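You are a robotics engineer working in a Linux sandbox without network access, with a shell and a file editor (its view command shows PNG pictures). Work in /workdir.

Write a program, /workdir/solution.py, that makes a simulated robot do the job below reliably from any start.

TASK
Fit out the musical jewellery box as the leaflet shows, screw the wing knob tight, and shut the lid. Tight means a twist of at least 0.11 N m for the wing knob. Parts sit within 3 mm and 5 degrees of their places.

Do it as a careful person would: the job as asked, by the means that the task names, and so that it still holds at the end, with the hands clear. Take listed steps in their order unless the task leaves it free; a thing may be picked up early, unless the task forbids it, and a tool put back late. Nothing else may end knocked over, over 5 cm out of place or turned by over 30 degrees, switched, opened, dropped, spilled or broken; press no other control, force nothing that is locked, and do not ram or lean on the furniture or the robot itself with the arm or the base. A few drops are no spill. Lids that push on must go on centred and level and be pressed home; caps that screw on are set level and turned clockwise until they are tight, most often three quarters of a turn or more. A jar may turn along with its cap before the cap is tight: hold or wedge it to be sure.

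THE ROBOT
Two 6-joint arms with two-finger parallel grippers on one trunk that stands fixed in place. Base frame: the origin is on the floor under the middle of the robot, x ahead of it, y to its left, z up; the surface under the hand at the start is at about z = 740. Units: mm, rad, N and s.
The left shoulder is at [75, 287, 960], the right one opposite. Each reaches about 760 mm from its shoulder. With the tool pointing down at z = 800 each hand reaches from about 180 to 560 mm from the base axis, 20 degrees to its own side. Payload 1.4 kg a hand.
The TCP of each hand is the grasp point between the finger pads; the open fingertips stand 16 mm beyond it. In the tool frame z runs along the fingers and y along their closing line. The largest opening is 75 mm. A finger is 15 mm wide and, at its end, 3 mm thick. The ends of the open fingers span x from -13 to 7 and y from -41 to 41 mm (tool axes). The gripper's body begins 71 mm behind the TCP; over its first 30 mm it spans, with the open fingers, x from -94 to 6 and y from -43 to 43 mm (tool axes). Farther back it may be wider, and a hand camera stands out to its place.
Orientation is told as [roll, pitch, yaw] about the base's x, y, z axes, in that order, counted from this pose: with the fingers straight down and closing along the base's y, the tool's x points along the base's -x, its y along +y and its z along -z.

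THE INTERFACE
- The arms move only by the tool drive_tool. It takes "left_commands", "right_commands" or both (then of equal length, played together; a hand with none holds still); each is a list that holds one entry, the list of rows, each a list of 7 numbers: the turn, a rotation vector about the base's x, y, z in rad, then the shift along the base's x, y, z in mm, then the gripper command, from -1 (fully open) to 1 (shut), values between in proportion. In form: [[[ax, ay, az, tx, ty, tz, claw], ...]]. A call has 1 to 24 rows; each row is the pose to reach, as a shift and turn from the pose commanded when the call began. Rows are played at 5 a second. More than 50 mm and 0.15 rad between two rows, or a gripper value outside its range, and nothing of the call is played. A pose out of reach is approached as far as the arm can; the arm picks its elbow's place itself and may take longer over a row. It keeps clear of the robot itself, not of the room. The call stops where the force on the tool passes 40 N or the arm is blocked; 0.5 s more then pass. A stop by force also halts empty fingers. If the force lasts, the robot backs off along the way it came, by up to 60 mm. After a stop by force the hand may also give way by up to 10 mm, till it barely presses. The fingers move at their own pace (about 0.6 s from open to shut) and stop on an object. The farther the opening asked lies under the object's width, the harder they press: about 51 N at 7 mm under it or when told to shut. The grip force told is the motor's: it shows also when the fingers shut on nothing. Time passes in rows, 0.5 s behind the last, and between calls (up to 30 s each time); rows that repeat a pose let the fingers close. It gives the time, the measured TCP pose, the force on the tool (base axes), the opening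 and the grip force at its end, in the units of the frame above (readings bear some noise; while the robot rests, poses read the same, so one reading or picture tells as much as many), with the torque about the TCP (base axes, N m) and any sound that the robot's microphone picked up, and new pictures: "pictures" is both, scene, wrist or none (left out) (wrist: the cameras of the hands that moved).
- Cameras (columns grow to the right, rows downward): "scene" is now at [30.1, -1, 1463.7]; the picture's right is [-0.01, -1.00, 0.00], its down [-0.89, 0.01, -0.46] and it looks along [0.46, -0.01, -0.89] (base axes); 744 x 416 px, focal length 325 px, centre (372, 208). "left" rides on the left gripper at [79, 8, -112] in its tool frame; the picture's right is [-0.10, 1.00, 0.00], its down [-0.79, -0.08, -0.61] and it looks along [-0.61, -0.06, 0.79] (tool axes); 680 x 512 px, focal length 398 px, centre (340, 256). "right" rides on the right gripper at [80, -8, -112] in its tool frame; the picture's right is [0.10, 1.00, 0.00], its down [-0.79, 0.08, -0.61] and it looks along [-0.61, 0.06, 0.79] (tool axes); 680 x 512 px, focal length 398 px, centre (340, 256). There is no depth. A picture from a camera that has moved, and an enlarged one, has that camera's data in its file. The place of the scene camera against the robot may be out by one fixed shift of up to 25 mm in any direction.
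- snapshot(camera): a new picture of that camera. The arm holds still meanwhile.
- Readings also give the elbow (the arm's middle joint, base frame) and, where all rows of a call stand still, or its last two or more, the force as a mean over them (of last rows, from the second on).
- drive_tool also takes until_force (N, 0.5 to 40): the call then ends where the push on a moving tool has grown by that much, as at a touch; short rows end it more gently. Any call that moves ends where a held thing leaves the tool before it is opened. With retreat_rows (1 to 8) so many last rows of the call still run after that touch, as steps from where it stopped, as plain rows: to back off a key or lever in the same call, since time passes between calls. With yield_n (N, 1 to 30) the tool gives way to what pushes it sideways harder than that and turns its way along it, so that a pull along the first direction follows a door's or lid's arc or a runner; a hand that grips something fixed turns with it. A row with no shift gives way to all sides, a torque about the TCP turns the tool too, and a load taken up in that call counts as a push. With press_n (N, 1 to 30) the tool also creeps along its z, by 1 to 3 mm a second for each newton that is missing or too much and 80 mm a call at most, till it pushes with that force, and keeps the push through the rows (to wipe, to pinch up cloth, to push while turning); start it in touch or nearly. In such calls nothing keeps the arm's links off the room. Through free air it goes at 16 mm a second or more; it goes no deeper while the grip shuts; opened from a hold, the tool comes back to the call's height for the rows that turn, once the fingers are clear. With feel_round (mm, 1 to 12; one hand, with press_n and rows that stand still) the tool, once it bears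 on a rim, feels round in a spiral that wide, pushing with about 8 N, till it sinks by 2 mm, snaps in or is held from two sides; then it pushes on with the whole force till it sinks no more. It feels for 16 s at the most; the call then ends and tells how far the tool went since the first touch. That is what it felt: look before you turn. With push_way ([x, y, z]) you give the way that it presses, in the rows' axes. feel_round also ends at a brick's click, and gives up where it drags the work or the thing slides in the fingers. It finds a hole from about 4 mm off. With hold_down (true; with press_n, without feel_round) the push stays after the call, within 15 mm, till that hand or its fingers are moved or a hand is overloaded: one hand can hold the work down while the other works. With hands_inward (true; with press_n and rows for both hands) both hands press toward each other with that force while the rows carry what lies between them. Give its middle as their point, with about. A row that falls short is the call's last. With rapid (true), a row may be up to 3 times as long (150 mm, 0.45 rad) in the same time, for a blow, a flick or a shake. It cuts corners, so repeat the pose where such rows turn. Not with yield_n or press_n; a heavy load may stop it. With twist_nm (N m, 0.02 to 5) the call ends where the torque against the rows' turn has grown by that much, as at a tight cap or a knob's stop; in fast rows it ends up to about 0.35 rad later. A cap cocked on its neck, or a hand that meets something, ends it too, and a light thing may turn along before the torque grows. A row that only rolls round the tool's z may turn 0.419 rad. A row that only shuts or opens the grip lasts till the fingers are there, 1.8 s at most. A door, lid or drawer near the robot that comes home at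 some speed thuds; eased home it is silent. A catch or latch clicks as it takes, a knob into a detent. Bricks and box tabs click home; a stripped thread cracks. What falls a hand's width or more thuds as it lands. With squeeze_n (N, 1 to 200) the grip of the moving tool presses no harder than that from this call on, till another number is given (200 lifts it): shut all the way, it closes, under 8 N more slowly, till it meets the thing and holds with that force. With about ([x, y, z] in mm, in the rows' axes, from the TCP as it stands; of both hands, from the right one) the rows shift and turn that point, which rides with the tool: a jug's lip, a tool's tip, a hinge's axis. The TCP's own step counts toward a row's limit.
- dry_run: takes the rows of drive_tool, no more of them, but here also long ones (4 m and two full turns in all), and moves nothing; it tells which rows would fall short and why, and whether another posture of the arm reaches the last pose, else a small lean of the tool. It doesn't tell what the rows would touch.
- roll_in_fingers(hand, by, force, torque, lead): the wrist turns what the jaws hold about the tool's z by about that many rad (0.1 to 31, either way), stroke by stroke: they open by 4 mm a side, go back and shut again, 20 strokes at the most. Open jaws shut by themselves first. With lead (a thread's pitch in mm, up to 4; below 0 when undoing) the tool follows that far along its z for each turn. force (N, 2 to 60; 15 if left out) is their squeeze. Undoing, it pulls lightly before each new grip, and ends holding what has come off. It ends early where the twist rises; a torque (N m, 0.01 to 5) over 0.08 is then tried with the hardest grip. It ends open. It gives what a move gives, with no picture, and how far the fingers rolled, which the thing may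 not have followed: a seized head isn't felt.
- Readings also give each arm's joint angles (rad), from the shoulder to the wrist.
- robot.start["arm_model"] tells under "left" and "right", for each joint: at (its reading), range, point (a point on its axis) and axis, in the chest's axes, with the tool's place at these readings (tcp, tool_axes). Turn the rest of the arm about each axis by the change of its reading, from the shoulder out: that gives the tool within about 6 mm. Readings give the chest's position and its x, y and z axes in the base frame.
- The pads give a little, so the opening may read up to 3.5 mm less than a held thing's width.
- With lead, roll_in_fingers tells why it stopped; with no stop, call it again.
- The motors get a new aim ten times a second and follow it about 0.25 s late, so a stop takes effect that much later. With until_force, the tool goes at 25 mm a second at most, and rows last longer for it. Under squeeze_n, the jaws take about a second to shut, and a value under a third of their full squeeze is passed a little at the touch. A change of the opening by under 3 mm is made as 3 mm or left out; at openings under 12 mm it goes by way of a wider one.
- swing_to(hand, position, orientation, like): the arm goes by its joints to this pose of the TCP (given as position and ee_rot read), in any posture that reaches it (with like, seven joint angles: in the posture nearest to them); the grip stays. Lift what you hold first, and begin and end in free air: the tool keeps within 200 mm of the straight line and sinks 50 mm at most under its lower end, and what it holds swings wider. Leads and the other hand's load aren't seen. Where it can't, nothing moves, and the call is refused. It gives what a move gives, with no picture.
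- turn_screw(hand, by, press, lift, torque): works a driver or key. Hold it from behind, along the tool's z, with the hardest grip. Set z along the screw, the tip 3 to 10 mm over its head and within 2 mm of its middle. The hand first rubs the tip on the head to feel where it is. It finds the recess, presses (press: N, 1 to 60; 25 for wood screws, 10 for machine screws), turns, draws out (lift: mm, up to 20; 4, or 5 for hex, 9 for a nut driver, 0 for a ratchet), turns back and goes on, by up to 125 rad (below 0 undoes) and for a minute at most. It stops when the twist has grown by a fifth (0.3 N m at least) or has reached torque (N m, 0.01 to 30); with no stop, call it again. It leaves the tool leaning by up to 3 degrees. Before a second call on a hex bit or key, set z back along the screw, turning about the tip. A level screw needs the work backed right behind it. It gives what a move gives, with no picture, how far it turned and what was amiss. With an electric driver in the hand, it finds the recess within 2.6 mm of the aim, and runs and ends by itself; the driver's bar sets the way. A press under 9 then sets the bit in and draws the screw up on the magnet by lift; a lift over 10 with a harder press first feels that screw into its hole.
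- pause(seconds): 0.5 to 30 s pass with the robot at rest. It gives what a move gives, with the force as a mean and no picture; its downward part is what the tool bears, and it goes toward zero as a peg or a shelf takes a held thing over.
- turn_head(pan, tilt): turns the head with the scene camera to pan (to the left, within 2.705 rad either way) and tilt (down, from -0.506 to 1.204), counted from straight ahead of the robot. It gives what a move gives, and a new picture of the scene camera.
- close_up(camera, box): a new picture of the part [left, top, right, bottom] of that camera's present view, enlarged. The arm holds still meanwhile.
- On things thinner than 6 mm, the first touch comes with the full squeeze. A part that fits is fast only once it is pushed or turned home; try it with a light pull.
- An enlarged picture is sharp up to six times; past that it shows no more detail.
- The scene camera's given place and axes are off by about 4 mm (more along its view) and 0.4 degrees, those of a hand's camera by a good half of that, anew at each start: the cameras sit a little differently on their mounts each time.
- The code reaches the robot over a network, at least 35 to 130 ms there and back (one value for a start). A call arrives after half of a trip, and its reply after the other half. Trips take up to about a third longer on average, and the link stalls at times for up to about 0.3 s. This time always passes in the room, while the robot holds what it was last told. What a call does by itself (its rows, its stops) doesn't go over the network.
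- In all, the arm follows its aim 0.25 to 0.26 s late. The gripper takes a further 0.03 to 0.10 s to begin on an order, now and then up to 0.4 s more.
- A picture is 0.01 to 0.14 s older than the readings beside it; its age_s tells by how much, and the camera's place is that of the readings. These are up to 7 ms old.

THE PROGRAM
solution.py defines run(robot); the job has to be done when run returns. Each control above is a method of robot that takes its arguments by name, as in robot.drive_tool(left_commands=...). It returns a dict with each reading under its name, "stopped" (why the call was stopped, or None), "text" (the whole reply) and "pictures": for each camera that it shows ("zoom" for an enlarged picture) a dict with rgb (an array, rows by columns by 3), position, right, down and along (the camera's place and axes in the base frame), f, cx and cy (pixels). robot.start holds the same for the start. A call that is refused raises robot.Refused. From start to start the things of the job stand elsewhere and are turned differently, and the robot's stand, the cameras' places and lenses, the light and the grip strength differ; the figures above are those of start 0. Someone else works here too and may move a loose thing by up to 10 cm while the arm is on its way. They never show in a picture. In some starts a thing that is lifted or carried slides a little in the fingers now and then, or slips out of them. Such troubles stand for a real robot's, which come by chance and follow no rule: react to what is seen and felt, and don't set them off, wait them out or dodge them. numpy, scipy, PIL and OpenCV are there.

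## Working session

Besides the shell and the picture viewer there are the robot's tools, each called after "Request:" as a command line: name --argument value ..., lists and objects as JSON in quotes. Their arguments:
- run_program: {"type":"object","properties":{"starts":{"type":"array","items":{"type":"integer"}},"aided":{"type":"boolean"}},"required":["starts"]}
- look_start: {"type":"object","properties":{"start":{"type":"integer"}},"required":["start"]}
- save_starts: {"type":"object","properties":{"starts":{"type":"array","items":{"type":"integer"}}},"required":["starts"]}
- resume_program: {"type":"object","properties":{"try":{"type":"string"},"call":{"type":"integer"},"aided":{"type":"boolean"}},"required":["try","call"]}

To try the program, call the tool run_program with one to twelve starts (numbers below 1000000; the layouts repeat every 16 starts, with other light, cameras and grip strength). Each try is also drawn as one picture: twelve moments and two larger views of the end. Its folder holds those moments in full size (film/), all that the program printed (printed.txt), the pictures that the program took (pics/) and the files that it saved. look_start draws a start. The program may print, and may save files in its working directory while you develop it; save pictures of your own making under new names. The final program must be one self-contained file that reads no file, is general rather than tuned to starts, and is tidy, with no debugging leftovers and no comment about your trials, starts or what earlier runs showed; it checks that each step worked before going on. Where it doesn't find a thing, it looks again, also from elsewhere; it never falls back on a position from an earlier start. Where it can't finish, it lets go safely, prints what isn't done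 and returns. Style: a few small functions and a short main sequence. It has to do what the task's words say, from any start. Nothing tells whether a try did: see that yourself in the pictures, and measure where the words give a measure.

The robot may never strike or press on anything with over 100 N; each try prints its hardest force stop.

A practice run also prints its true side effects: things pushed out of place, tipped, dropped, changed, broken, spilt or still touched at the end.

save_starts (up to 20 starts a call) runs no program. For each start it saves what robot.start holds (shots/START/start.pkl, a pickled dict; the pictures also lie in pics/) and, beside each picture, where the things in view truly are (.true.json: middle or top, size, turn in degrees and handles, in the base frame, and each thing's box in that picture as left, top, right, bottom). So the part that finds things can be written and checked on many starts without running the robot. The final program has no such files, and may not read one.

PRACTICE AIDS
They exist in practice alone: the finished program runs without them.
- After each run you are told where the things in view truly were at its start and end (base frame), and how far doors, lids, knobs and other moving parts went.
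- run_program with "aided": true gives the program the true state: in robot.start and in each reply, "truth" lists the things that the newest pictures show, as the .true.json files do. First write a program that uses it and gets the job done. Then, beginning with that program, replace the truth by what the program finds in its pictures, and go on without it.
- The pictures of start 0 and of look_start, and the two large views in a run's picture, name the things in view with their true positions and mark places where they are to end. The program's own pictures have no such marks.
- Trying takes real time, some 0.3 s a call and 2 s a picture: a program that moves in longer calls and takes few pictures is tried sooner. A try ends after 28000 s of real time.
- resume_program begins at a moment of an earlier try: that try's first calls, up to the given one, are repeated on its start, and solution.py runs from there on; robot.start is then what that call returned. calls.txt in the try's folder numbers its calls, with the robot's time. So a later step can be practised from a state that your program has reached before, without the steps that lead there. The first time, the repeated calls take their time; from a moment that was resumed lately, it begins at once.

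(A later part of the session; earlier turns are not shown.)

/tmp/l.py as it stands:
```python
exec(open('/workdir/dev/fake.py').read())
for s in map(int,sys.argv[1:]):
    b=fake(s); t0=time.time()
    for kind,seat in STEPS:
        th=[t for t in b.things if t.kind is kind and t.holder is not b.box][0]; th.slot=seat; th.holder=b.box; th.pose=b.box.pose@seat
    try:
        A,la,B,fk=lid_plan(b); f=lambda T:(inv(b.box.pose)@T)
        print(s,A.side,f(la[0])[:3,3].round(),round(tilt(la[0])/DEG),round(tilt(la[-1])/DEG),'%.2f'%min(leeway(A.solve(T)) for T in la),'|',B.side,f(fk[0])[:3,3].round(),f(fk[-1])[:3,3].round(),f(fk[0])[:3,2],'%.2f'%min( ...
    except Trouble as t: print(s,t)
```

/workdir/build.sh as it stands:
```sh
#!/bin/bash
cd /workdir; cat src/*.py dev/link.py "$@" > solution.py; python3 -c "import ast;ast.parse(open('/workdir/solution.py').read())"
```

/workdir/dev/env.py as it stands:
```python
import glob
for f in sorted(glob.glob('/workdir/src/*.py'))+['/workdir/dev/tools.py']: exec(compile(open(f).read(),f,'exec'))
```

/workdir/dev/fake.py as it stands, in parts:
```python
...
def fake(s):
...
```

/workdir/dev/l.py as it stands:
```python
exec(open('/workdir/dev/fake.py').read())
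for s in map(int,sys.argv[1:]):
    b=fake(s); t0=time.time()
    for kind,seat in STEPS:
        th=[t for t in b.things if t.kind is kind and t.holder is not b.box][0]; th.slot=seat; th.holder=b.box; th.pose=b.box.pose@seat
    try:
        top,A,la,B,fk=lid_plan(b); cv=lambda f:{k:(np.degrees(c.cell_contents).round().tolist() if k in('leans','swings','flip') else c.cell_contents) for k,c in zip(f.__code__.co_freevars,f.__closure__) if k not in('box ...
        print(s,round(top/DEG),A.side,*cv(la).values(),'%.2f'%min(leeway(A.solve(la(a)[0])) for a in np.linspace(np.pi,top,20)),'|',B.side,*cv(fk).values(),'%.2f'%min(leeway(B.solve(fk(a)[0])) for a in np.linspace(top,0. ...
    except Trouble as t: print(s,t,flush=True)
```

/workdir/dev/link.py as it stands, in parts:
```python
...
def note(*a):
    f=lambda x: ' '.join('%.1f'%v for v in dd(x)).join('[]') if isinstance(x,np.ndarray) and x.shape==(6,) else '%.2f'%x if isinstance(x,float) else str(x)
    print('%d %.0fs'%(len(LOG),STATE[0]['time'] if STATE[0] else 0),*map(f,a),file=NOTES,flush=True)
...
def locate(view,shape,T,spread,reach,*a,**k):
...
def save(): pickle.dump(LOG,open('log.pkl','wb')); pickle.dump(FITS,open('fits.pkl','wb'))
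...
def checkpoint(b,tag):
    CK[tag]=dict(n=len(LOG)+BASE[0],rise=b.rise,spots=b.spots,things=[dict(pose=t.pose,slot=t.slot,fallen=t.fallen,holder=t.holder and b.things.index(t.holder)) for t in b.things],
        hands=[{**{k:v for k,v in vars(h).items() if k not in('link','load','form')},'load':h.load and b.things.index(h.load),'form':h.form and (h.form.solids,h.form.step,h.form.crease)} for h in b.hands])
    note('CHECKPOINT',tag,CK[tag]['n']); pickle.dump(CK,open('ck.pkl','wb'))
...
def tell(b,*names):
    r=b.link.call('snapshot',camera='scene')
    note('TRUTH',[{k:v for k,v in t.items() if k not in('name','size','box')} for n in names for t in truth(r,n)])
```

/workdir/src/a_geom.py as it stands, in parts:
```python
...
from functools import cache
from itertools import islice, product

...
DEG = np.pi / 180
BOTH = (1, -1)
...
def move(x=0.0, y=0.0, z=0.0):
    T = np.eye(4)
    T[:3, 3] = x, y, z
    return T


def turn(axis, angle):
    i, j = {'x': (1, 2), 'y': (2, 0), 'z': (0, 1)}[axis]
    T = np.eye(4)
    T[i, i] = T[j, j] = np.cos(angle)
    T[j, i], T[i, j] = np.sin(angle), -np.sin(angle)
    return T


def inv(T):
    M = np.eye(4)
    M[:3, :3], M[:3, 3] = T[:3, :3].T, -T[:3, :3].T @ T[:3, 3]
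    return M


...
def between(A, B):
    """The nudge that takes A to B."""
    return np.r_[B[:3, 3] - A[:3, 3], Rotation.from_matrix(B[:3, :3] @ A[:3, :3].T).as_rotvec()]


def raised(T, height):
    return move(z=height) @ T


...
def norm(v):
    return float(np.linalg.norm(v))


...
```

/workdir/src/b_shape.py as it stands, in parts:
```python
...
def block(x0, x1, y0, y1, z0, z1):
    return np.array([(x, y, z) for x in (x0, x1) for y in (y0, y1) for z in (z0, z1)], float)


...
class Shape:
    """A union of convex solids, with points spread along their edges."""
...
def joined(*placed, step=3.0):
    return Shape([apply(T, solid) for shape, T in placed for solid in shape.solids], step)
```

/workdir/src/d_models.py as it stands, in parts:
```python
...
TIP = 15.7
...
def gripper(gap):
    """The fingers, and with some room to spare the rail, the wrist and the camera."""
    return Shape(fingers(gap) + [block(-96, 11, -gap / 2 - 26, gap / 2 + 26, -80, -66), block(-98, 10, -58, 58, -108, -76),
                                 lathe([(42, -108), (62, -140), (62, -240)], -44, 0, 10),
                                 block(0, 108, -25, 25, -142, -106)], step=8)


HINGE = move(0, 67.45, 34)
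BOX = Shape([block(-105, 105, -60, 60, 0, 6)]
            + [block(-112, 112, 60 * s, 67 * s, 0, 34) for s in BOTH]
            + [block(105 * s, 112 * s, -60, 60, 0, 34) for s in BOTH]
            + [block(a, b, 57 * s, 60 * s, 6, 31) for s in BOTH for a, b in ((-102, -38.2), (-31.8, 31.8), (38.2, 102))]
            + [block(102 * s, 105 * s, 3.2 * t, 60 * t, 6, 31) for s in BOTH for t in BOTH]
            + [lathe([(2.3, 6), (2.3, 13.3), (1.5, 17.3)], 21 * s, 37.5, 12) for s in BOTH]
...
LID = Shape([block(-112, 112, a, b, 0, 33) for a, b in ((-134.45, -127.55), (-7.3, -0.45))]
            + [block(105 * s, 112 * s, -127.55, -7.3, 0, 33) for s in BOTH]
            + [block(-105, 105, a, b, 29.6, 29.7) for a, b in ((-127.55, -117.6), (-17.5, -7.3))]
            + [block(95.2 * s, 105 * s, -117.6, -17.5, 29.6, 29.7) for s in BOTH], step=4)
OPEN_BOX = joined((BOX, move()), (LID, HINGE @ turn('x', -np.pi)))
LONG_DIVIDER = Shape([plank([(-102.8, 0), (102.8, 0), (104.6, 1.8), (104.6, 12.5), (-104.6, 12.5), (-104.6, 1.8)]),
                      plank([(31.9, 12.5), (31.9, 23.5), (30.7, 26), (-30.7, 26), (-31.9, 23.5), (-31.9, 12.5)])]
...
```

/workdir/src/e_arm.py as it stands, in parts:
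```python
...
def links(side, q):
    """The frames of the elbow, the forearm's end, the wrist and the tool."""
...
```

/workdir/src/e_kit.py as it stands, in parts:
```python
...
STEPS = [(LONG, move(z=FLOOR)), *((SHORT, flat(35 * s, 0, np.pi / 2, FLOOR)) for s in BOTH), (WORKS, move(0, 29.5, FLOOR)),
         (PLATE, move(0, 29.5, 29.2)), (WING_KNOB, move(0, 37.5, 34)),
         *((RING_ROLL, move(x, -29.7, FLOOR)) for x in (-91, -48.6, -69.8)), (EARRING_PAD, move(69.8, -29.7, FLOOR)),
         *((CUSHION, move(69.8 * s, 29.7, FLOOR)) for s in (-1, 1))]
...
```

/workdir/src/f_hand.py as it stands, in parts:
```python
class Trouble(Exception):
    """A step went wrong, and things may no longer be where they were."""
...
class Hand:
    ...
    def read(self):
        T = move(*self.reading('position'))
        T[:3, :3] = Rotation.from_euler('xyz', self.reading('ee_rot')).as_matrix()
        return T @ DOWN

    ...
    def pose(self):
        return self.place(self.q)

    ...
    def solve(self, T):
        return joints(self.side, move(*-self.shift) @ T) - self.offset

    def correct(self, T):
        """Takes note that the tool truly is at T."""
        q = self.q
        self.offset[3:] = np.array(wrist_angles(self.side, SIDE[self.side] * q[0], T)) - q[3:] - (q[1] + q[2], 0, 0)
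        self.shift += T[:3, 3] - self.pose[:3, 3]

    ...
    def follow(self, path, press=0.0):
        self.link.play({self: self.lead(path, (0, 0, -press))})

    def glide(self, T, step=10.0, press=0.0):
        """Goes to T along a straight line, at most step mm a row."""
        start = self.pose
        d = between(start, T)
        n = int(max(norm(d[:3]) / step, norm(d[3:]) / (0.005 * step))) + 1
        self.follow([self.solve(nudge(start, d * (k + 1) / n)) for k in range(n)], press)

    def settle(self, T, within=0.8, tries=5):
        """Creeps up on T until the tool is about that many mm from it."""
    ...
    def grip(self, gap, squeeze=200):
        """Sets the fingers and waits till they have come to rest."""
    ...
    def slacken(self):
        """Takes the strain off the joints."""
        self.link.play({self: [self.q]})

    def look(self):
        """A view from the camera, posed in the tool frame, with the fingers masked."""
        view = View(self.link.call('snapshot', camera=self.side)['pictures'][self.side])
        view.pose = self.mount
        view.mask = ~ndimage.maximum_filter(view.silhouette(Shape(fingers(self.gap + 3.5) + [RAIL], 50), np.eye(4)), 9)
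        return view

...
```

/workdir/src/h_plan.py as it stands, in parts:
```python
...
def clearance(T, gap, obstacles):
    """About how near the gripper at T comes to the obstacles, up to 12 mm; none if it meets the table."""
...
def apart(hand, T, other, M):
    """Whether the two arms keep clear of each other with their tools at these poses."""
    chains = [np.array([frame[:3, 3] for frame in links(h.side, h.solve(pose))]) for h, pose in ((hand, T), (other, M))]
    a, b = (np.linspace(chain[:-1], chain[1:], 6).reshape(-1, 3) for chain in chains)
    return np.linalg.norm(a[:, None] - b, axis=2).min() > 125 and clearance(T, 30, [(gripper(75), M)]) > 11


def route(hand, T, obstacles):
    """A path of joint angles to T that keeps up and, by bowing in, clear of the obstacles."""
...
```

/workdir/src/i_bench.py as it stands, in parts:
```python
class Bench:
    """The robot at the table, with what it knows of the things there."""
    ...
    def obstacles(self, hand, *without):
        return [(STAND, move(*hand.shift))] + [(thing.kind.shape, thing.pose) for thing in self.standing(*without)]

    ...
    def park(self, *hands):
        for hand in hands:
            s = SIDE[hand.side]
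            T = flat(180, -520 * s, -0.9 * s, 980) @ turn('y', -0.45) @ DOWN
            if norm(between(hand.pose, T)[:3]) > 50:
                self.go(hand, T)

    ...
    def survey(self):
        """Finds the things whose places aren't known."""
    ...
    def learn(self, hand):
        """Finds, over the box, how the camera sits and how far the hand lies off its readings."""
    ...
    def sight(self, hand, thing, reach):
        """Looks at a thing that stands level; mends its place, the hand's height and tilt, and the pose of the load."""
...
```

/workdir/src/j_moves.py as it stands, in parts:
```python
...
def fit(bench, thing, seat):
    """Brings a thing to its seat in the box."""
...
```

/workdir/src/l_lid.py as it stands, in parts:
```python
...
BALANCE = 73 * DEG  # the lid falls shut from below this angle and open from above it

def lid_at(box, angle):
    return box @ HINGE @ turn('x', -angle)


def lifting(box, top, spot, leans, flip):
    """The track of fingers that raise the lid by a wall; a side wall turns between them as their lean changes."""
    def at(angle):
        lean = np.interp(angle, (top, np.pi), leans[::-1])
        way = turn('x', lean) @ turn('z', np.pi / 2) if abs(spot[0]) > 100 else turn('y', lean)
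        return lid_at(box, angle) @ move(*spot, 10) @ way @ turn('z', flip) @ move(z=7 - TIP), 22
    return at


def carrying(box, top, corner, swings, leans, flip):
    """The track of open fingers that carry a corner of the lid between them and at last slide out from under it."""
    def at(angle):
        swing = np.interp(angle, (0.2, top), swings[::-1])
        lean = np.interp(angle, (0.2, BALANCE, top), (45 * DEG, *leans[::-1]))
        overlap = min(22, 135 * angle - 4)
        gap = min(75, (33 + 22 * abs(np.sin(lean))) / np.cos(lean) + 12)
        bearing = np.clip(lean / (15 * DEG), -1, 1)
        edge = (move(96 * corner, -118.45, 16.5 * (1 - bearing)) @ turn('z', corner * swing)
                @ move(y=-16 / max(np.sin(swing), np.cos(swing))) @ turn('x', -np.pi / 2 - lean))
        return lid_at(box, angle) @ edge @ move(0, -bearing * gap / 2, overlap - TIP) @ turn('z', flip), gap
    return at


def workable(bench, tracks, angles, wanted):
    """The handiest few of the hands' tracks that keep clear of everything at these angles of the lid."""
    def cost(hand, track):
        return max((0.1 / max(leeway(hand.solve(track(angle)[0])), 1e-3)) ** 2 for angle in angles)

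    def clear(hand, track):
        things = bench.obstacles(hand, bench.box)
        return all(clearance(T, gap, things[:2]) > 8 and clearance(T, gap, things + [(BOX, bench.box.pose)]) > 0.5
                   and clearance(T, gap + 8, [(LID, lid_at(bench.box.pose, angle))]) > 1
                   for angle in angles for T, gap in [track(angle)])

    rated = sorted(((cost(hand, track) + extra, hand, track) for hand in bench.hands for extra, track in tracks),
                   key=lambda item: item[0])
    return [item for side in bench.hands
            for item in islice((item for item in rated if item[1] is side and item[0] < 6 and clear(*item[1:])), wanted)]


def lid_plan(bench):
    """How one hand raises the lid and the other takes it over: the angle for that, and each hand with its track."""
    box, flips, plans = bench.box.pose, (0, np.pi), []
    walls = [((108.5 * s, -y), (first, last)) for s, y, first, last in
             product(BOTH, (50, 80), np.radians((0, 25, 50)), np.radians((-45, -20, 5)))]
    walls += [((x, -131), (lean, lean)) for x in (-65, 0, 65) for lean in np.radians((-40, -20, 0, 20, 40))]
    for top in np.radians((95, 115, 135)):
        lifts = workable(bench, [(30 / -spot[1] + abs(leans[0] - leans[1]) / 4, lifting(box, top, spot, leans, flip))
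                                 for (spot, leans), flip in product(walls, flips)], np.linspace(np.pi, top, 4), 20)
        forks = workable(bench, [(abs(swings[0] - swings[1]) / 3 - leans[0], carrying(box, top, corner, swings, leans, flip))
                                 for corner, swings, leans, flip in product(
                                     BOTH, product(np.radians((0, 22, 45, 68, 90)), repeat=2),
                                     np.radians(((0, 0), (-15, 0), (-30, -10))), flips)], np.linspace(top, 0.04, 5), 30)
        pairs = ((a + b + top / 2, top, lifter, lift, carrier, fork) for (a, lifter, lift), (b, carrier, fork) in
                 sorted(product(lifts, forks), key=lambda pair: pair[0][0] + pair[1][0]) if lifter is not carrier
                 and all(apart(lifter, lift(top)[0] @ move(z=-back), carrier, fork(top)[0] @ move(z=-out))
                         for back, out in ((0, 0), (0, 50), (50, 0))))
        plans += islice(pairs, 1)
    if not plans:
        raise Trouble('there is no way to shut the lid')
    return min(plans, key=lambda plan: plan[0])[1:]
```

Request:
look_start --start 6

```text
time: 0.0
left_position: [256.1, 88.9, 1004.6]
left_ee_rot: [-0.012, 0.003, -0.01]
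left_contact_force: [-0.7, -0.1, 0.0]
left_torque: [0.01, 0.0, -0.05]
left_finger_gap: 75.1
left_finger_force: 0.1
left_joint angles: [0.716, 0.182, 0.0, 1.531, 1.424, 1.56, 0.705]
left_elbow: [110.9, 255.9, 1219.9]
right_position: [306.1, -128.1, 998.5]
right_ee_rot: [0.012, 0.002, 0.012]
right_contact_force: [0.8, 0.3, -0.5]
right_torque: [0.0, 0.03, 0.02]
right_finger_gap: 75.1
right_finger_force: 0.1
right_joint angles: [0.531, 0.251, 0.0, 1.47, 1.417, 1.559, 0.518]
right_elbow: [134.1, -257.0, 1216.0]
chest position: [0.0, -0.2, 959.9]
chest axes: [[1.0, -0.0004, 0.0], [0.0004, 1.0, 0.0], [0.0, 0.0, 1.0]]
head pan, tilt: [0.03, 1.061]
pictures: runs/025_start6/pics/000_scene.png, runs/025_start6/pics/000_right.png, runs/025_start6/pics/000_left.png
```

View /workdir/runs/025_start6/pics/000_scene.png

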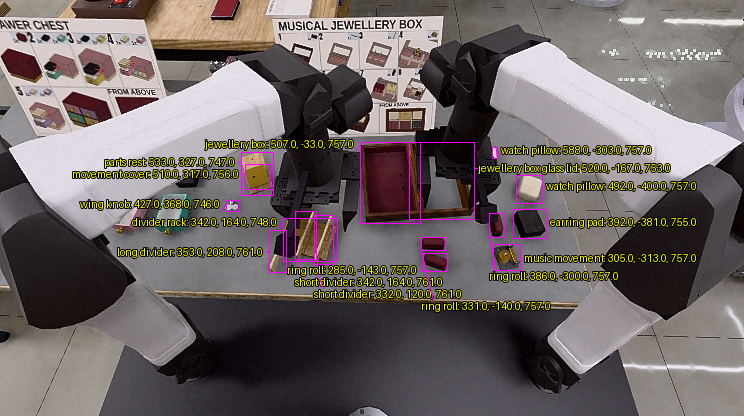

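```bash
cd /workdir; python3 - <<'E'
s=open('src/l_lid.py').read()
a=s.index("def carrying"); b=s.index("def workable")
s=s[:a]+'''def carrying(box, top, spot, swings, leans, flip):
    """The track of open fingers that carry an edge of the lid between them and at last slide out from under it."""
    def at(angle):
        swing = np.interp(angle, (0.2, top), swings[::-1])
        lean = np.interp(angle, (0.2, BALANCE, top), (45 * DEG, *leans[::-1]))
        gap = min(75, (33 + 22 * abs(np.sin(lean))) / np.cos(lean) + 12)
        bearing = np.clip(lean / (15 * DEG), -1, 1)
        inset = 1 / max(np.sin(swing) / (112 - abs(spot[0])), np.cos(swing) / (134.45 + spot[1]))
        edge = (move(*spot, 16.5 * (1 - bearing)) @ turn('z', np.sign(spot[0]) * swing)
                @ move(y=-inset) @ turn('x', -np.pi / 2 - lean))
        overlap = min(22, (16 - spot[1]) * angle - 4)
        return lid_at(box, angle) @ edge @ move(0, -bearing * gap / 2, overlap - TIP) @ turn('z', flip), gap
    return at


'''+s[b:]
a=s.index("        forks = workable"); b=s.index("        pairs = ")
s=s[:a]+'''        forks = workable(bench, [(150 / norm(spot) + abs(swings[0] - swings[1]) / 3 - leans[0],
                                  carrying(box, top, spot, swings, leans, flip))
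                                 for (spot, swings), leans, flip in
                                 product(edges, np.radians(((0, 0), (-15, 0), (-30, -10))), flips)],
                         np.linspace(top, 0.04, 5), 40)
'''+s[b:]
s=s.replace("    for top in np.radians((95, 115, 135)):","""    edges = [((x * s, -y), swings) for s in BOTH for x, y, choice in
             ((96, 118.5, (0, 22, 45, 68, 90)), (96, 80, (55, 80, 105)), (35, 118.5, (0, 22, 45)))
             for swings in product(np.radians(choice), repeat=2)]
    for top in np.radians((95, 115, 135)):""").replace("things[:2]) > 8","things[:2]) > 5").replace("item[0] < 6 and","item[0] < 7 and")
open('src/l_lid.py','w').write(s)
E
(python3 dev/l.py 6 0 1 2 3 4 5 7 > /tmp/l1.txt 2>&1 &) ; python3 dev/l.py 13 8 9 10 11 12 14 15 > /tmp/l2.txt 2>&1; sleep 10; cat /tmp/l1.txt /tmp/l2.txt
```

```text
6 there is no way to shut the lid
0 95 right 0.0 [25.0, -20.0] (108.5, -80) 0.30 | left 180.0 [0.0, 0.0] (-96, -118.5) [68.0, 45.0] 0.33 5s
1 95 right 0.0 [25.0, -20.0] (108.5, -80) 0.48 | left 180.0 [0.0, 0.0] (-96, -118.5) [68.0, 68.0] 0.34 5s
2 95 right 0.0 [25.0, -20.0] (108.5, -80) 0.32 | left 180.0 [0.0, 0.0] (-96, -118.5) [45.0, 45.0] 0.23 5s
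3 95 right 0.0 [0.0, -20.0] (108.5, -80) 0.26 | left 180.0 [0.0, 0.0] (-96, -118.5) [68.0, 68.0] 0.49 7s
4 95 left 0.0 [25.0, -20.0] (-108.5, -50) 0.09 | right 0.0 [-30.0, -10.0] (96, -118.5) [45.0, 45.0] 0.25 3s
5 95 right 0.0 [25.0, -20.0] (108.5, -80) 0.40 | left 180.0 [0.0, 0.0] (-96, -80) [80.0, 80.0] 0.30 7s
7 95 left 0.0 [25.0, -20.0] (-108.5, -80) 0.28 | right 180.0 [0.0, 0.0] (96, -118.5) [68.0, 68.0] 0.23 4s
13 115 right 0.0 [0.0, 0.0] (65, -131) 0.34 | left 180.0 [0.0, 0.0] (-96, -80) [80.0, 80.0] 0.19 7s
8 115 left 180.0 [20.0, 20.0] (-65, -131) 0.55 | right 180.0 [-15.0, 0.0] (96, -118.5) [45.0, 90.0] 0.23 7s
9 95 right 0.0 [25.0, -20.0] (108.5, -80) 0.48 | left 180.0 [0.0, 0.0] (-96, -118.5) [68.0, 68.0] 0.34 5s
10 95 right 0.0 [0.0, -20.0] (108.5, -80) 0.36 | left 0.0 [0.0, 0.0] (-96, -118.5) [68.0, 68.0] 0.35 7s
11 95 right 0.0 [25.0, -20.0] (108.5, -50) 0.19 | left 180.0 [-15.0, 0.0] (-96, -118.5) [68.0, 45.0] 0.24 3s
12 95 right 0.0 [25.0, -20.0] (108.5, -80) 0.27 | left 180.0 [0.0, 0.0] (-96, -118.5) [90.0, 45.0] 0.25 4s
14 95 right 0.0 [25.0, -20.0] (108.5, -50) 0.30 | left 180.0 [0.0, 0.0] (-96, -118.5) [68.0, 68.0] 0.33 4s
15 no parts rest
15 95 right 0.0 [25.0, -20.0] (108.5, -50) 0.11 | left 180.0 [-15.0, 0.0] (-96, -118.5) [68.0, 45.0] 0.30 3s
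```

```bash
cd /workdir; cat > /tmp/l2.py <<'E'
exec(open('/workdir/dev/fake.py').read())
_w=workable; R=[]
cv=lambda f:[(np.degrees(c.cell_contents).round().tolist() if k in('leans','swings','flip') else c.cell_contents) for k,c in zip(f.__code__.co_freevars,f.__closure__) if k not in('box','top')]
def workable(b,tr,an,w):
    r=_w(b,tr,an,200); R.append(r); return r[:1]
s=6
b=fake(s)
for kind,seat in STEPS:
    th=[t for t in b.things if t.kind is kind and t.holder is not b.box][0]; th.slot=seat; th.holder=b.box; th.pose=b.box.pose@seat
try: lid_plan(b)
except Trouble as t: print(t)
def ap(hand,T,other,M):
    chains = [np.array([frame[:3, 3] for frame in links(h.side, h.solve(pose))]) for h, pose in ((hand, T), (other, M))]
    a, b = (np.linspace(chain[:-1], chain[1:], 6).reshape(-1, 3) for chain in chains)
    return np.linalg.norm(a[:, None] - b, axis=2).min() , clearance(T, 30, [(gripper(75), M)])
for top,lf,fk in zip((95,115,135),R[::2],R[1::2]):
    out=[]; t=top*DEG
    for (a,A,la),(c,B,f) in product(lf,fk):
        if A is not B:
            d,cl=np.min([ap(A,la(t)[0]@move(z=-x),B,f(t)[0]@move(z=-y)) for x,y in ((0,0),(0,50),(50,0))],0); out.append((min(d-125,cl-11),d,cl,a+c,cv(la),cv(f)))
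    print(top,len(lf),len(fk))
    for o in sorted(out,key=lambda o:-o[0])[:5]: print('  ',np.round(o[1:4],1),*o[4:])
E
python3 /tmp/l2.py | sed 's/np.float64//g'
```

```text
there is no way to shut the lid
95 4 84
   [116.4 -10.4   2.4] [0.0, [-40.0, -40.0], (-65, -131)] [0.0, [0.0, 0.0], (96, -118.5), [90.0, 45.0]]
   [116.4 -10.4   2.5] [0.0, [-40.0, -40.0], (-65, -131)] [0.0, [0.0, 0.0], (96, -118.5), [90.0, 68.0]]
   [116.4 -10.4   2.5] [0.0, [-40.0, -40.0], (-65, -131)] [0.0, [0.0, 0.0], (96, -118.5), [90.0, 22.0]]
   [116.4 -10.4   2.7] [0.0, [-40.0, -40.0], (-65, -131)] [0.0, [0.0, 0.0], (96, -118.5), [90.0, 0.0]]
   [109.2 -15.6   2.6] [0.0, [-40.0, -40.0], (-65, -131)] [0.0, [-15.0, 0.0], (96, -118.5), [90.0, 45.0]]
115 10 65
   [143.1 -10.4   1.8] [0.0, [-40.0, -40.0], (-65, -131)] [0.0, [0.0, 0.0], (96, -118.5), [90.0, 45.0]]
   [143.1 -10.4   1.8] [0.0, [-40.0, -40.0], (-65, -131)] [0.0, [0.0, 0.0], (96, -118.5), [90.0, 68.0]]
   [143.1 -10.4   1.9] [0.0, [-40.0, -40.0], (-65, -131)] [0.0, [0.0, 0.0], (96, -118.5), [90.0, 22.0]]
   [143.1 -10.4   2. ] [0.0, [-40.0, -40.0], (-65, -131)] [0.0, [0.0, 0.0], (96, -118.5), [90.0, 0.0]]
   [134.6 -15.6   1.9] [0.0, [-40.0, -40.0], (-65, -131)] [0.0, [-15.0, 0.0], (96, -118.5), [90.0, 45.0]]
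135 19 54
   [104.5  12.    2.8] [0.0, [-20.0, -20.0], (0, -131)] [0.0, [0.0, 0.0], (96, -118.5), [90.0, 68.0]]
   [104.5  12.    2.9] [0.0, [-20.0, -20.0], (0, -131)] [0.0, [0.0, 0.0], (96, -118.5), [90.0, 45.0]]
   [104.5  12.    3.1] [0.0, [-20.0, -20.0], (0, -131)] [0.0, [0.0, 0.0], (96, -118.5), [90.0, 22.0]]
   [104.5  12.    3.2] [0.0, [-20.0, -20.0], (0, -131)] [0.0, [0.0, 0.0], (96, -118.5), [90.0, 0.0]]
   [143.1 -10.4   2.7] [0.0, [-40.0, -40.0], (-65, -131)] [0.0, [0.0, 0.0], (96, -118.5), [90.0, 68.0]]
```

```bash
cd /workdir; sed -i 's/for x in (-65, 0, 65) for lean in np.radians((-40, -20, 0, 20, 40))/for x in (-88, -45, 0, 45, 88) for lean in np.radians(range(-40, 41, 10))/; s/np.linspace(np.pi, top, 4), 20)/np.linspace(np.pi, top, 4), 40)/' src/l_lid.py; python3 /tmp/l2.py | sed 's/np.float64//g'; python3 dev/l.py 6
```

```text
there is no way to shut the lid
95 5 84
   [116.1   6.8   2.2] [0.0, [-40.0, -40.0], (-88, -131)] [0.0, [0.0, 0.0], (96, -118.5), [90.0, 45.0]]
   [116.1   6.8   2.2] [0.0, [-40.0, -40.0], (-88, -131)] [0.0, [0.0, 0.0], (96, -118.5), [90.0, 68.0]]
   [116.1   6.8   2.3] [0.0, [-40.0, -40.0], (-88, -131)] [0.0, [0.0, 0.0], (96, -118.5), [90.0, 22.0]]
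   [116.1   6.8   2.5] [0.0, [-40.0, -40.0], (-88, -131)] [0.0, [0.0, 0.0], (96, -118.5), [90.0, 0.0]]
   [112.6 -11.1   2.7] [0.0, [-40.0, -40.0], (-45, -131)] [0.0, [0.0, 0.0], (96, -118.5), [90.0, 45.0]]
115 15 65
   [163.4   6.8   1.8] [0.0, [-40.0, -40.0], (-88, -131)] [0.0, [0.0, 0.0], (96, -118.5), [90.0, 45.0]]
   [163.4   6.8   1.8] [0.0, [-40.0, -40.0], (-88, -131)] [0.0, [0.0, 0.0], (96, -118.5), [90.0, 68.0]]
   [163.4   6.8   2. ] [0.0, [-40.0, -40.0], (-88, -131)] [0.0, [0.0, 0.0], (96, -118.5), [90.0, 22.0]]
   [163.4   6.8   2.1] [0.0, [-40.0, -40.0], (-88, -131)] [0.0, [0.0, 0.0], (96, -118.5), [90.0, 0.0]]
   [145.9  -6.8   1.9] [0.0, [-40.0, -40.0], (-88, -131)] [0.0, [-15.0, 0.0], (96, -118.5), [90.0, 45.0]]
135 29 54
   [147.5  12.    2.6] [0.0, [-30.0, -30.0], (-88, -131)] [0.0, [-15.0, 0.0], (96, -118.5), [90.0, 45.0]]
   [147.5  12.    2.7] [0.0, [-30.0, -30.0], (-88, -131)] [0.0, [-15.0, 0.0], (96, -118.5), [90.0, 68.0]]
   [147.5  12.    2.8] [0.0, [-30.0, -30.0], (-88, -131)] [0.0, [-15.0, 0.0], (96, -118.5), [90.0, 22.0]]
   [147.5  12.    2.9] [0.0, [-30.0, -30.0], (-88, -131)] [0.0, [-15.0, 0.0], (96, -118.5), [90.0, 0.0]]
   [174.5  12.    3.4] [0.0, [-30.0, -30.0], (-88, -131)] [0.0, [0.0, 0.0], (96, -118.5), [90.0, 68.0]]
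6 135 right 0.0 [-30.0, -30.0] (-88, -131) 0.11 | left 0.0 [-15.0, 0.0] (96, -118.5) [90.0, 45.0] 0.28 5s
```

```bash
cd /workdir; python3 - <<'E'
s=open('src/l_lid.py').read()
s=s.replace('''def lid_at(box, angle):
    return box @ HINGE @ turn('x', -angle)''','''def lid_at(angle):
    return HINGE @ turn('x', -angle)''')
s=s.replace("lid_at(box, angle)","lid_at(angle)").replace("def lifting(box, top","def lifting(top").replace("def carrying(box, top","def carrying(top").replace("lifting(box, top","lifting(top").replace("carrying(box, top","carrying(top")
s=s.replace("hand.solve(track(angle)[0])","hand.solve(box @ track(angle)[0])")
s=s.replace('''        return all(clearance(T, gap, things[:2]) > 5 and clearance(T, gap, things + [(BOX, bench.box.pose)]) > 0.5
                   and clearance(T, gap + 8, [(LID, lid_at(bench.box.pose, angle))]) > 1
                   for angle in angles for T, gap in [track(angle)])

''','''        return all(clearance(box @ T, gap, things[:2]) > 5 and clearance(box @ T, gap, things + [(BOX, box)]) > 0.5
                   and clearance(box @ T, gap + 8, [(LID, box @ lid_at(angle))]) > 1
                   for angle in angles for T, gap in [track(angle)])

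    box = bench.box.pose
''')
s=s.replace("apart(lifter, lift(top)[0] @ move(z=-back), carrier, fork(top)[0] @ move(z=-out))","apart(lifter, box @ lift(top)[0] @ move(z=-back), carrier, box @ fork(top)[0] @ move(z=-out))")
s+='''

def sight_lid(bench, hand, angles, reach):
    """Mends the hand's pose by a look at the box and gives the one of these angles at which the lid stands."""
    view, other, box = hand.look(), bench.other(hand), bench.box.pose
    view.pose = hand.pose @ hand.mount
    view.blockers = [(gripper(round(other.gap)), other.pose, 0), (CONTENTS, box, 0)]
    spread = reach * np.array([0.8, 0.8, 0.8, 0.003, 0.003, 0.003])
    T, support, angle = max(((*locate(view, joined((BOX, move()), (LID, lid_at(angle))), box, spread, reach), angle)
                             for angle in angles), key=lambda fit: fit[1])
    note('lid', support, angle / DEG, between(box, T))
    if support < 0.3:
        raise Trouble('the lid is not where it should be')
    hand.correct(box @ inv(T) @ hand.pose)
    return angle


def swing_lid(bench, hand, track, start, end, step=4 * DEG):
    angles = np.linspace(start, end, int(abs(end - start) / step) + 2)[1:]
    hand.follow([hand.solve(bench.box.pose @ track(angle)[0]) for angle in angles])


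def raise_lid(bench, hand, track, top):
    T, gap = track(np.pi)
    hand.grip(gap)
    bench.reach(hand, bench.box.pose @ T)
    for height, reach in ((55, 25), (26, 5)):
        hand.glide(raised(bench.box.pose @ T, height))
        bench.sight(hand, bench.box, reach)
    hand.glide(bench.box.pose @ T, 5)
    hand.settle(bench.box.pose @ T, 1.5)
    hand.slacken()
    hand.grip(0, 20)
    note('lid grip', hand.gap)
    if not 3 < hand.gap < 11:
        raise Trouble('the fingers missed the lid')
    swing_lid(bench, hand, track, np.pi, top)


def lower_lid(bench, hand, track, top):
    for start, end in pairwise([top, *(angle for angle in np.radians((110, 88, 60, 40, 18)) if angle < top)]):
        hand.grip(max(track(start)[1], track(end)[1]))
        swing_lid(bench, hand, track, start, end, 3 * DEG)
        if end < 45 * DEG or end > 90 * DEG:
            sight_lid(bench, hand, end + np.radians((-4, -2, 0, 2, 4)), 8)
        tell(bench, 'jewellery box glass lid')
    swing_lid(bench, hand, track, end, 10 * DEG, 2 * DEG)
    hand.settle(bench.box.pose @ track(10 * DEG)[0], 1.2)
    swing_lid(bench, hand, track, 10 * DEG, 0, 0.6 * DEG)
    hand.glide(hand.pose @ move(z=-35), 6)


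def shut(bench):
    """One hand raises the lid, and the other takes it over and lets it down."""
    top, lifter, lift, carrier, fork = lid_plan(bench)
    raise_lid(bench, lifter, lift, top)
    T = bench.box.pose @ fork(top)[0]
    carrier.grip(75)
    carrier.follow(route(carrier, T @ move(z=-65), bench.obstacles(carrier, bench.box) + [
        (BOX, bench.box.pose), (LID, bench.box.pose @ lid_at(top)), (gripper(10), lifter.pose)]))
    carrier.glide(T @ move(z=-45), 6)
    angle = sight_lid(bench, carrier, top + np.radians((-6, -3, 0, 3, 6)), 18)
    carrier.glide(bench.box.pose @ fork(angle + 1.5 * DEG)[0], 5)
    carrier.grip(fork(top)[1])
    tell(bench, 'jewellery box glass lid')
    lifter.slacken()
    lifter.grip(24)
    lifter.glide(lifter.pose @ move(z=-50), 6)
    bench.park(lifter)
    lower_lid(bench, carrier, fork, top)
    return carrier
'''
open('src/l_lid.py','w').write(s)
s=open('src/d_models.py').read()
s=s.replace("LONG_DIVIDER =","CONTENTS = Shape([block(-104, 104, -59, 59, 0, 37.5)], 50)\nLONG_DIVIDER =")
open('src/d_models.py','w').write(s)
E
sed -i 's/import islice, product/import islice, pairwise, product/' src/a_geom.py
sed -i 's/A.solve(la(a)\[0\])/A.solve(b.box.pose@la(a)[0])/; s/B.solve(fk(a)\[0\])/B.solve(b.box.pose@fk(a)[0])/' dev/l.py
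cat > dev/e13.py <<'E'
def run(robot):
    b=Bench(robot)
    try:
        b.survey()
        for h in b.hands: b.learn(h)
        b.things=[t for t in b.things if t.pose is not None]
        checkpoint(b,'lid')
        h=shut(b); tell(b,'jewellery box glass lid','jewellery box')
        sight_lid(b,h,np.radians((0,.7,1.4,2.5,4)),6)
        h.glide(raised(h.pose,50)); b.park(*b.hands)
    except Trouble as t: note('TROUBLE',t); print(t)
    finally: save()
E
python3 dev/l.py 0 6; ./build.sh dev/e13.py
```

```text
0 95 right 0.0 [25.0, -20.0] (108.5, -80) 0.30 | left 180.0 [0.0, 0.0] (-96, -118.5) [68.0, 45.0] 0.33 4s
6 135 right 0.0 [-30.0, -30.0] (-88, -131) 0.11 | left 0.0 [-15.0, 0.0] (96, -118.5) [90.0, 45.0] 0.28 5s
```

Request:
run_program --starts '[0,4,6,8]' --aided true

```text
start 0: the program ran to its end; ended at 168 s after 74 calls; force stops 0; side effects: none; picture: runs/026_start0/film.png
truly, at the start (base frame, mm): jewellery box middle [440.0, -55.0, 757.0], turned -90.0 degrees; long divider middle [332.0, 202.0, 761.0], turned 15.0 degrees; short divider middle [344.0, 158.0, 761.0], turned 15.0 degrees; short divider middle [355.0, 115.0, 761.0], turned 15.0 degrees; music movement middle [434.0, -292.0, 757.0], turned 152.0 degrees; movement cover middle [355.0, 349.0, 756.0], turned -22.0 degrees; ring roll middle [604.0, -331.0, 757.0], turned -26.0 degrees; ring roll middle [295.0, -402.0, 757.0], turned -42.0 degrees; ring roll middle [615.0, -398.0, 757.0], turned -105.0 degrees; watch pillow middle [287.0, -101.0, 757.0], turned -46.0 degrees; watch pillow middle [425.0, -212.0, 757.0], turned 14.0 degrees; earring pad middle [579.0, -244.0, 755.0], turned -44.0 degrees; divider rack middle [344.0, 158.0, 748.0], turned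 -75.0 degrees; jewellery box glass lid middle [575.0, -55.0, 753.0], turned to 180.0 degrees (shut 0.0, open 180.0); parts rest middle [378.0, 339.0, 747.0], turned -22.0 degrees
truly, at the end (base frame, mm): jewellery box middle [385.0, -64.0, 757.0], turned -92.0 degrees; long divider middle [332.0, 202.0, 761.0], turned 15.0 degrees; short divider middle [344.0, 158.0, 761.0], turned 15.0 degrees; short divider middle [355.0, 115.0, 761.0], turned 15.0 degrees; music movement middle [434.0, -292.0, 757.0], turned 152.0 degrees; movement cover middle [355.0, 349.0, 756.0], turned -22.0 degrees; ring roll middle [604.0, -331.0, 757.0], turned -26.0 degrees; ring roll middle [295.0, -402.0, 757.0], turned -42.0 degrees; ring roll middle [615.0, -398.0, 757.0], turned -105.0 degrees; watch pillow middle [276.0, -101.0, 757.0], turned -47.0 degrees; watch pillow middle [425.0, -212.0, 757.0], turned 14.0 degrees; earring pad middle [579.0, -244.0, 755.0], turned -44.0 degrees; wing knob middle [509.0, 225.0, 746.0], turned 23.0 degrees; card drawer middle [388.0, 504.0, 755.0], turned -87.0 degrees; parts rest middle [378.0, 339.0, 747.0], turned -22.0 degrees; card drawer middle [388.0, 615.0, 755.0], turned -94.0 degrees
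truly, parts that move: jewellery box glass lid turns from 0 (shut) to 180 (open) degrees: 180 at the start, 148.1 to 180 on the way, 180 at the end

start 4: the program ran to its end; ended at 121 s after 59 calls; force stops 0; side effects: none; picture: runs/026_start4/film.png
truly, at the start (base frame, mm): jewellery box middle [521.0, 61.0, 757.0], turned -85.0 degrees; long divider middle [572.0, 331.0, 761.0], turned -4.0 degrees; short divider middle [569.0, 286.0, 761.0], turned -4.0 degrees; short divider middle [566.0, 241.0, 761.0], turned -4.0 degrees; music movement middle [503.0, -305.0, 757.0], turned -170.0 degrees; movement cover middle [533.0, 409.0, 756.0], turned -4.0 degrees; ring roll middle [384.0, -4.0, 757.0], turned -43.0 degrees; ring roll middle [482.0, -109.0, 757.0], turned 151.0 degrees; ring roll middle [373.0, -330.0, 757.0], turned -134.0 degrees; watch pillow middle [581.0, -210.0, 757.0], turned -168.0 degrees; watch pillow middle [571.0, -132.0, 757.0], turned -10.0 degrees; earring pad middle [779.0, -351.0, 755.0], turned -32.0 degrees; wing knob middle [339.0, 199.0, 746.0], turned -142.0 degrees; divider rack middle [569.0, 286.0, 748.0], turned -94.0 degrees; parts rest middle [558.0, 407.0, 747.0], turned -4.0 degrees
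truly, at the end (base frame, mm): jewellery box middle [486.0, 67.0, 757.0], turned -84.0 degrees; long divider middle [572.0, 331.0, 761.0], turned -4.0 degrees; short divider middle [569.0, 286.0, 761.0], turned -4.0 degrees; short divider middle [566.0, 241.0, 761.0], turned -4.0 degrees; music movement middle [503.0, -305.0, 757.0], turned -170.0 degrees; movement cover middle [533.0, 409.0, 756.0], turned -4.0 degrees; ring roll middle [384.0, -4.0, 757.0], turned -43.0 degrees; ring roll middle [482.0, -109.0, 757.0], turned 151.0 degrees; ring roll middle [373.0, -330.0, 757.0], turned -134.0 degrees; watch pillow middle [581.0, -210.0, 757.0], turned -168.0 degrees; watch pillow middle [571.0, -132.0, 757.0], turned -10.0 degrees; earring pad middle [779.0, -351.0, 755.0], turned -32.0 degrees; wing knob middle [339.0, 199.0, 746.0], turned -142.0 degrees; jewellery box glass lid middle [620.0, 82.0, 753.0], turned to 180.0 degrees (shut 0.0, open 180.0); divider rack middle [569.0, 286.0, 748.0], turned -94.0 degrees; leaflet middle [852.0, 81.0, 873.0], turned -83.0 degrees
truly, parts that move: jewellery box glass lid turns from 0 (shut) to 180 (open) degrees: 180 at the start, 151.2 to 180 on the way, 180 at the end
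the lid is not where it should be

start 6: the program ran to its end; ended at 71 s after 43 calls; force stops 0; side effects: music lid is still touched; picture: runs/026_start6/film.png
truly, at the start (base frame, mm): jewellery box middle [507.0, -33.0, 757.0], turned -174.0 degrees; long divider middle [353.0, 208.0, 761.0], turned -13.0 degrees; short divider middle [342.0, 164.0, 761.0], turned -13.0 degrees; short divider middle [332.0, 120.0, 761.0], turned -13.0 degrees; music movement middle [305.0, -313.0, 757.0], turned 11.0 degrees; movement cover middle [510.0, 317.0, 756.0], turned 24.0 degrees; ring roll middle [285.0, -143.0, 757.0], turned -17.0 degrees; ring roll middle [386.0, -300.0, 757.0], turned 93.0 degrees; ring roll middle [331.0, -140.0, 757.0], turned -2.0 degrees; watch pillow middle [492.0, -400.0, 757.0], turned 156.0 degrees; watch pillow middle [588.0, -303.0, 757.0], turned 175.0 degrees; earring pad middle [392.0, -381.0, 755.0], turned 10.0 degrees; wing knob middle [427.0, 368.0, 746.0], turned -83.0 degrees; divider rack middle [342.0, 164.0, 748.0], turned -103.0 degrees; jewellery box glass lid middle [520.0, -167.0, 753.0], turned to 180.0 degrees (shut 0.0, open 180.0); parts rest middle [533.0, 327.0, 747.0], turned 24.0 degrees
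truly, at the end (base frame, mm): jewellery box middle [506.0, -32.0, 757.0], turned -174.0 degrees; long divider middle [353.0, 208.0, 761.0], turned -13.0 degrees; short divider middle [342.0, 164.0, 761.0], turned -13.0 degrees; short divider middle [332.0, 120.0, 761.0], turned -13.0 degrees; music movement middle [305.0, -313.0, 757.0], turned 11.0 degrees; movement cover middle [510.0, 317.0, 756.0], turned 24.0 degrees; ring roll middle [285.0, -143.0, 757.0], turned -17.0 degrees; ring roll middle [386.0, -300.0, 757.0], turned 93.0 degrees; ring roll middle [331.0, -140.0, 757.0], turned -2.0 degrees; watch pillow middle [492.0, -400.0, 757.0], turned 156.0 degrees; earring pad middle [392.0, -381.0, 755.0], turned 10.0 degrees; wing knob middle [427.0, 368.0, 746.0], turned -83.0 degrees; jewellery box glass lid middle [521.0, -162.0, 805.0], turned to 136.4 degrees (shut 0.0, open 180.0); leaflet middle [764.0, 50.0, 873.0], turned -87.0 degrees; card drawer middle [388.0, 504.0, 755.0], turned -87.0 degrees; card drawer middle [388.0, 615.0, 755.0], turned -94.0 degrees
truly, parts that move: jewellery box glass lid turns from 0 (shut) to 180 (open) degrees: 180 at the start, 136.4 to 180 on the way, 136.4 at the end
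there is no free way for the left hand

start 8: the program ran to its end; ended at 195 s after 84 calls; force stops 0; side effects: none; picture: runs/026_start8/film.png
truly, at the start (base frame, mm): jewellery box middle [273.0, -66.0, 757.0], turned -70.0 degrees; long divider middle [348.0, 232.0, 761.0], turned -7.0 degrees; short divider middle [343.0, 187.0, 761.0], turned -7.0 degrees; short divider middle [337.0, 142.0, 761.0], turned -7.0 degrees; music movement middle [205.0, -253.0, 757.0], turned 28.0 degrees; movement cover middle [289.0, 324.0, 756.0], turned 6.0 degrees; ring roll middle [498.0, 77.0, 757.0], turned -176.0 degrees; ring roll middle [431.0, -335.0, 757.0], turned -79.0 degrees; ring roll middle [345.0, -269.0, 757.0], turned -59.0 degrees; watch pillow middle [450.0, -223.0, 757.0], turned -45.0 degrees; watch pillow middle [516.0, -389.0, 757.0], turned 9.0 degrees; earring pad middle [198.0, -435.0, 755.0], turned -61.0 degrees; wing knob middle [197.0, 132.0, 746.0], turned 12.0 degrees; divider rack middle [343.0, 187.0, 748.0], turned -97.0 degrees; jewellery box glass lid middle [399.0, -21.0, 753.0], turned to 180.0 degrees (shut 0.0, open 180.0); parts rest middle [314.0, 326.0, 747.0], turned 6.0 degrees
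truly, at the end (base frame, mm): jewellery box middle [269.0, -65.0, 757.0], turned -72.0 degrees; long divider middle [348.0, 232.0, 761.0], turned -7.0 degrees; short divider middle [343.0, 187.0, 761.0], turned -7.0 degrees; short divider middle [337.0, 142.0, 761.0], turned -7.0 degrees; music movement middle [205.0, -253.0, 757.0], turned 28.0 degrees; movement cover middle [289.0, 324.0, 756.0], turned 6.0 degrees; ring roll middle [498.0, 77.0, 757.0], turned -176.0 degrees; ring roll middle [431.0, -335.0, 757.0], turned -79.0 degrees; ring roll middle [345.0, -269.0, 757.0], turned -59.0 degrees; watch pillow middle [450.0, -223.0, 757.0], turned -45.0 degrees; watch pillow middle [516.0, -389.0, 757.0], turned 9.0 degrees; earring pad middle [198.0, -435.0, 755.0], turned -61.0 degrees; wing knob middle [197.0, 132.0, 746.0], turned 12.0 degrees; card drawer middle [288.0, 504.0, 755.0], turned -87.0 degrees; card drawer middle [288.0, 615.0, 755.0], turned -94.0 degrees; parts rest middle [314.0, 326.0, 747.0], turned 6.0 degrees
truly, parts that move: jewellery box glass lid turns from 0 (shut) to 180 (open) degrees: 180 at the start, -0 to 180 on the way, -0 at the end
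```

```bash
cd /workdir; for s in 0 4 6 8; do echo == $s; cut -c1-200 runs/026_start$s/notes.txt | tail -n +3; done
```

```text
== 0
25 42s CHECKPOINT lid 25
29 52s sight box 0.77 [2.9 -0.2 -0.7 0.0 0.2 0.1]
31 55s sight box 0.75 [0.4 -0.6 -0.0 -0.2 -0.0 -0.3]
36 62s lid grip 6.70
41 75s lid 0.42 92.00 [11.8 -23.7 -5.8 0.9 -4.7 -1.7]
44 91s TRUTH [{'centre': [516.0, -66.0, 813.0], 'handles': [[567.0, -65.0, 858.0]], 'moves': 'turns', 'axis': [0.03, 1.0, -0.04], 'pivot': [450.0, -64.0, 790.0], 'now': 148.1, 'shut_open': [0.0, 180.0
51 103s TRUTH [{'centre': [520.0, -68.0, 753.0], 'handles': [[587.0, -70.0, 758.0]], 'moves': 'turns', 'axis': [0.03, 1.0, 0.0], 'pivot': [453.0, -66.0, 774.0], 'now': 180.0, 'shut_open': [0.0, 180.0]
54 107s TRUTH [{'centre': [520.0, -68.0, 753.0], 'handles': [[587.0, -70.0, 758.0]], 'moves': 'turns', 'axis': [0.03, 1.0, 0.0], 'pivot': [453.0, -66.0, 774.0], 'now': 180.0, 'shut_open': [0.0, 180.0]
57 110s lid 0.49 44.00 [-0.4 1.1 0.4 -0.8 2.2 -0.8]
58 110s TRUTH [{'centre': [520.0, -68.0, 753.0], 'handles': [[587.0, -70.0, 758.0]], 'moves': 'turns', 'axis': [0.03, 1.0, 0.0], 'pivot': [453.0, -66.0, 774.0], 'now': 180.0, 'shut_open': [0.0, 180.0]
61 129s lid 0.31 14.00 [2.2 3.3 -2.0 0.7 -0.3 1.1]
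62 129s TRUTH [{'centre': [520.0, -68.0, 753.0], 'handles': [[587.0, -70.0, 758.0]], 'moves': 'turns', 'axis': [0.03, 1.0, 0.0], 'pivot': [453.0, -66.0, 774.0], 'now': 180.0, 'shut_open': [0.0, 180.0]
71 150s TRUTH [{'centre': [520.0, -68.0, 753.0], 'handles': [[587.0, -70.0, 758.0]], 'moves': 'turns', 'axis': [0.03, 1.0, 0.0], 'pivot': [453.0, -66.0, 774.0], 'now': 180.0, 'shut_open': [0.0, 180.0]
72 150s lid 0.45 1.40 [6.0 8.6 -15.6 -0.6 4.5 -0.7]
== 4
24 40s CHECKPOINT lid 24
31 60s sight box 0.81 [1.8 4.2 -2.1 0.4 -0.4 0.2]
33 62s sight box 0.72 [0.4 0.1 -0.3 0.2 -0.1 0.1]
38 70s lid grip 6.90
43 83s lid 0.54 92.00 [-11.3 -3.9 -12.8 2.0 -1.6 -1.2]
46 100s TRUTH [{'centre': [617.0, 81.0, 810.0], 'handles': [[668.0, 87.0, 852.0]], 'moves': 'turns', 'axis': [-0.11, 0.99, 0.0], 'pivot': [550.0, 74.0, 789.0], 'now': 151.2, 'shut_open': [0.0, 180.0]}
53 112s TRUTH [{'centre': [620.0, 82.0, 753.0], 'handles': [[687.0, 90.0, 758.0]], 'moves': 'turns', 'axis': [-0.11, 0.99, 0.0], 'pivot': [553.0, 75.0, 774.0], 'now': 180.0, 'shut_open': [0.0, 180.0]}
56 116s TRUTH [{'centre': [620.0, 82.0, 753.0], 'handles': [[687.0, 90.0, 758.0]], 'moves': 'turns', 'axis': [-0.11, 0.99, 0.0], 'pivot': [553.0, 75.0, 774.0], 'now': 180.0, 'shut_open': [0.0, 180.0]}
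59 120s lid 0.22 42.00 [0.8 4.0 2.9 1.8 -0.5 0.5]
59 120s TROUBLE the lid is not where it should be
== 6
26 43s CHECKPOINT lid 26
30 54s sight box 0.78 [0.8 1.4 -0.2 0.3 0.3 0.5]
32 56s sight box 0.74 [0.5 -0.6 0.2 -0.1 0.0 -0.3]
41 67s lid grip 6.80
43 71s TROUBLE there is no free way for the left hand
== 8
26 49s CHECKPOINT lid 26
33 72s sight box 0.68 [-0.3 -0.6 -2.8 0.4 0.3 0.0]
35 74s sight box 0.65 [-1.8 0.0 0.2 -0.2 -0.3 0.0]
41 83s lid grip 6.70
46 94s lid 0.68 118.00 [-5.2 1.2 -7.4 0.3 -1.5 0.9]
49 109s TRUTH [{'centre': [381.0, -27.0, 826.0], 'handles': [[402.0, -19.0, 890.0]], 'moves': 'turns', 'axis': [-0.34, 0.94, 0.0], 'pivot': [336.0, -43.0, 774.0], 'now': 114.7, 'shut_open': [0.0, 180.
57 123s lid 0.69 110.00 [-0.8 -1.3 6.3 -0.7 3.3 -2.3]
58 123s TRUTH [{'centre': [375.0, -30.0, 830.0], 'handles': [[392.0, -25.0, 894.0]], 'moves': 'turns', 'axis': [-0.31, 0.95, 0.0], 'pivot': [333.0, -44.0, 774.0], 'now': 110.5, 'shut_open': [0.0, 180.
61 142s TRUTH [{'centre': [356.0, -37.0, 841.0], 'handles': [[353.0, -38.0, 908.0]], 'moves': 'turns', 'axis': [-0.31, 0.95, 0.0], 'pivot': [333.0, -44.0, 774.0], 'now': 92.0, 'shut_open': [0.0, 180.0
64 146s TRUTH [{'centre': [324.0, -47.0, 844.0], 'handles': [[293.0, -57.0, 903.0]], 'moves': 'turns', 'axis': [-0.31, 0.95, 0.0], 'pivot': [333.0, -44.0, 774.0], 'now': 65.0, 'shut_open': [0.0, 180.0
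67 149s lid 0.62 44.00 [-3.9 2.2 1.8 -0.6 0.6 0.5]
68 149s TRUTH [{'centre': [302.0, -54.0, 837.0], 'handles': [[253.0, -70.0, 880.0]], 'moves': 'turns', 'axis': [-0.31, 0.95, 0.0], 'pivot': [333.0, -44.0, 774.0], 'now': 44.5, 'shut_open': [0.0, 180.0
71 162s lid 0.53 18.00 [-0.1 0.5 -0.1 0.5 -0.9 0.1]
72 162s TRUTH [{'centre': [278.0, -62.0, 815.0], 'handles': [[216.0, -82.0, 830.0]], 'moves': 'turns', 'axis': [-0.31, 0.95, 0.0], 'pivot': [333.0, -44.0, 774.0], 'now': 17.7, 'shut_open': [0.0, 180.0
81 182s TRUTH [{'centre': [269.0, -65.0, 796.0], 'handles': [[205.0, -85.0, 790.0]], 'moves': 'turns', 'axis': [-0.31, 0.95, 0.0], 'pivot': [333.0, -44.0, 774.0], 'now': -0.0, 'shut_open': [0.0, 180.0
82 182s lid 0.52 0.00 [-0.4 -3.3 0.2 -0.8 0.1 -0.2]
```

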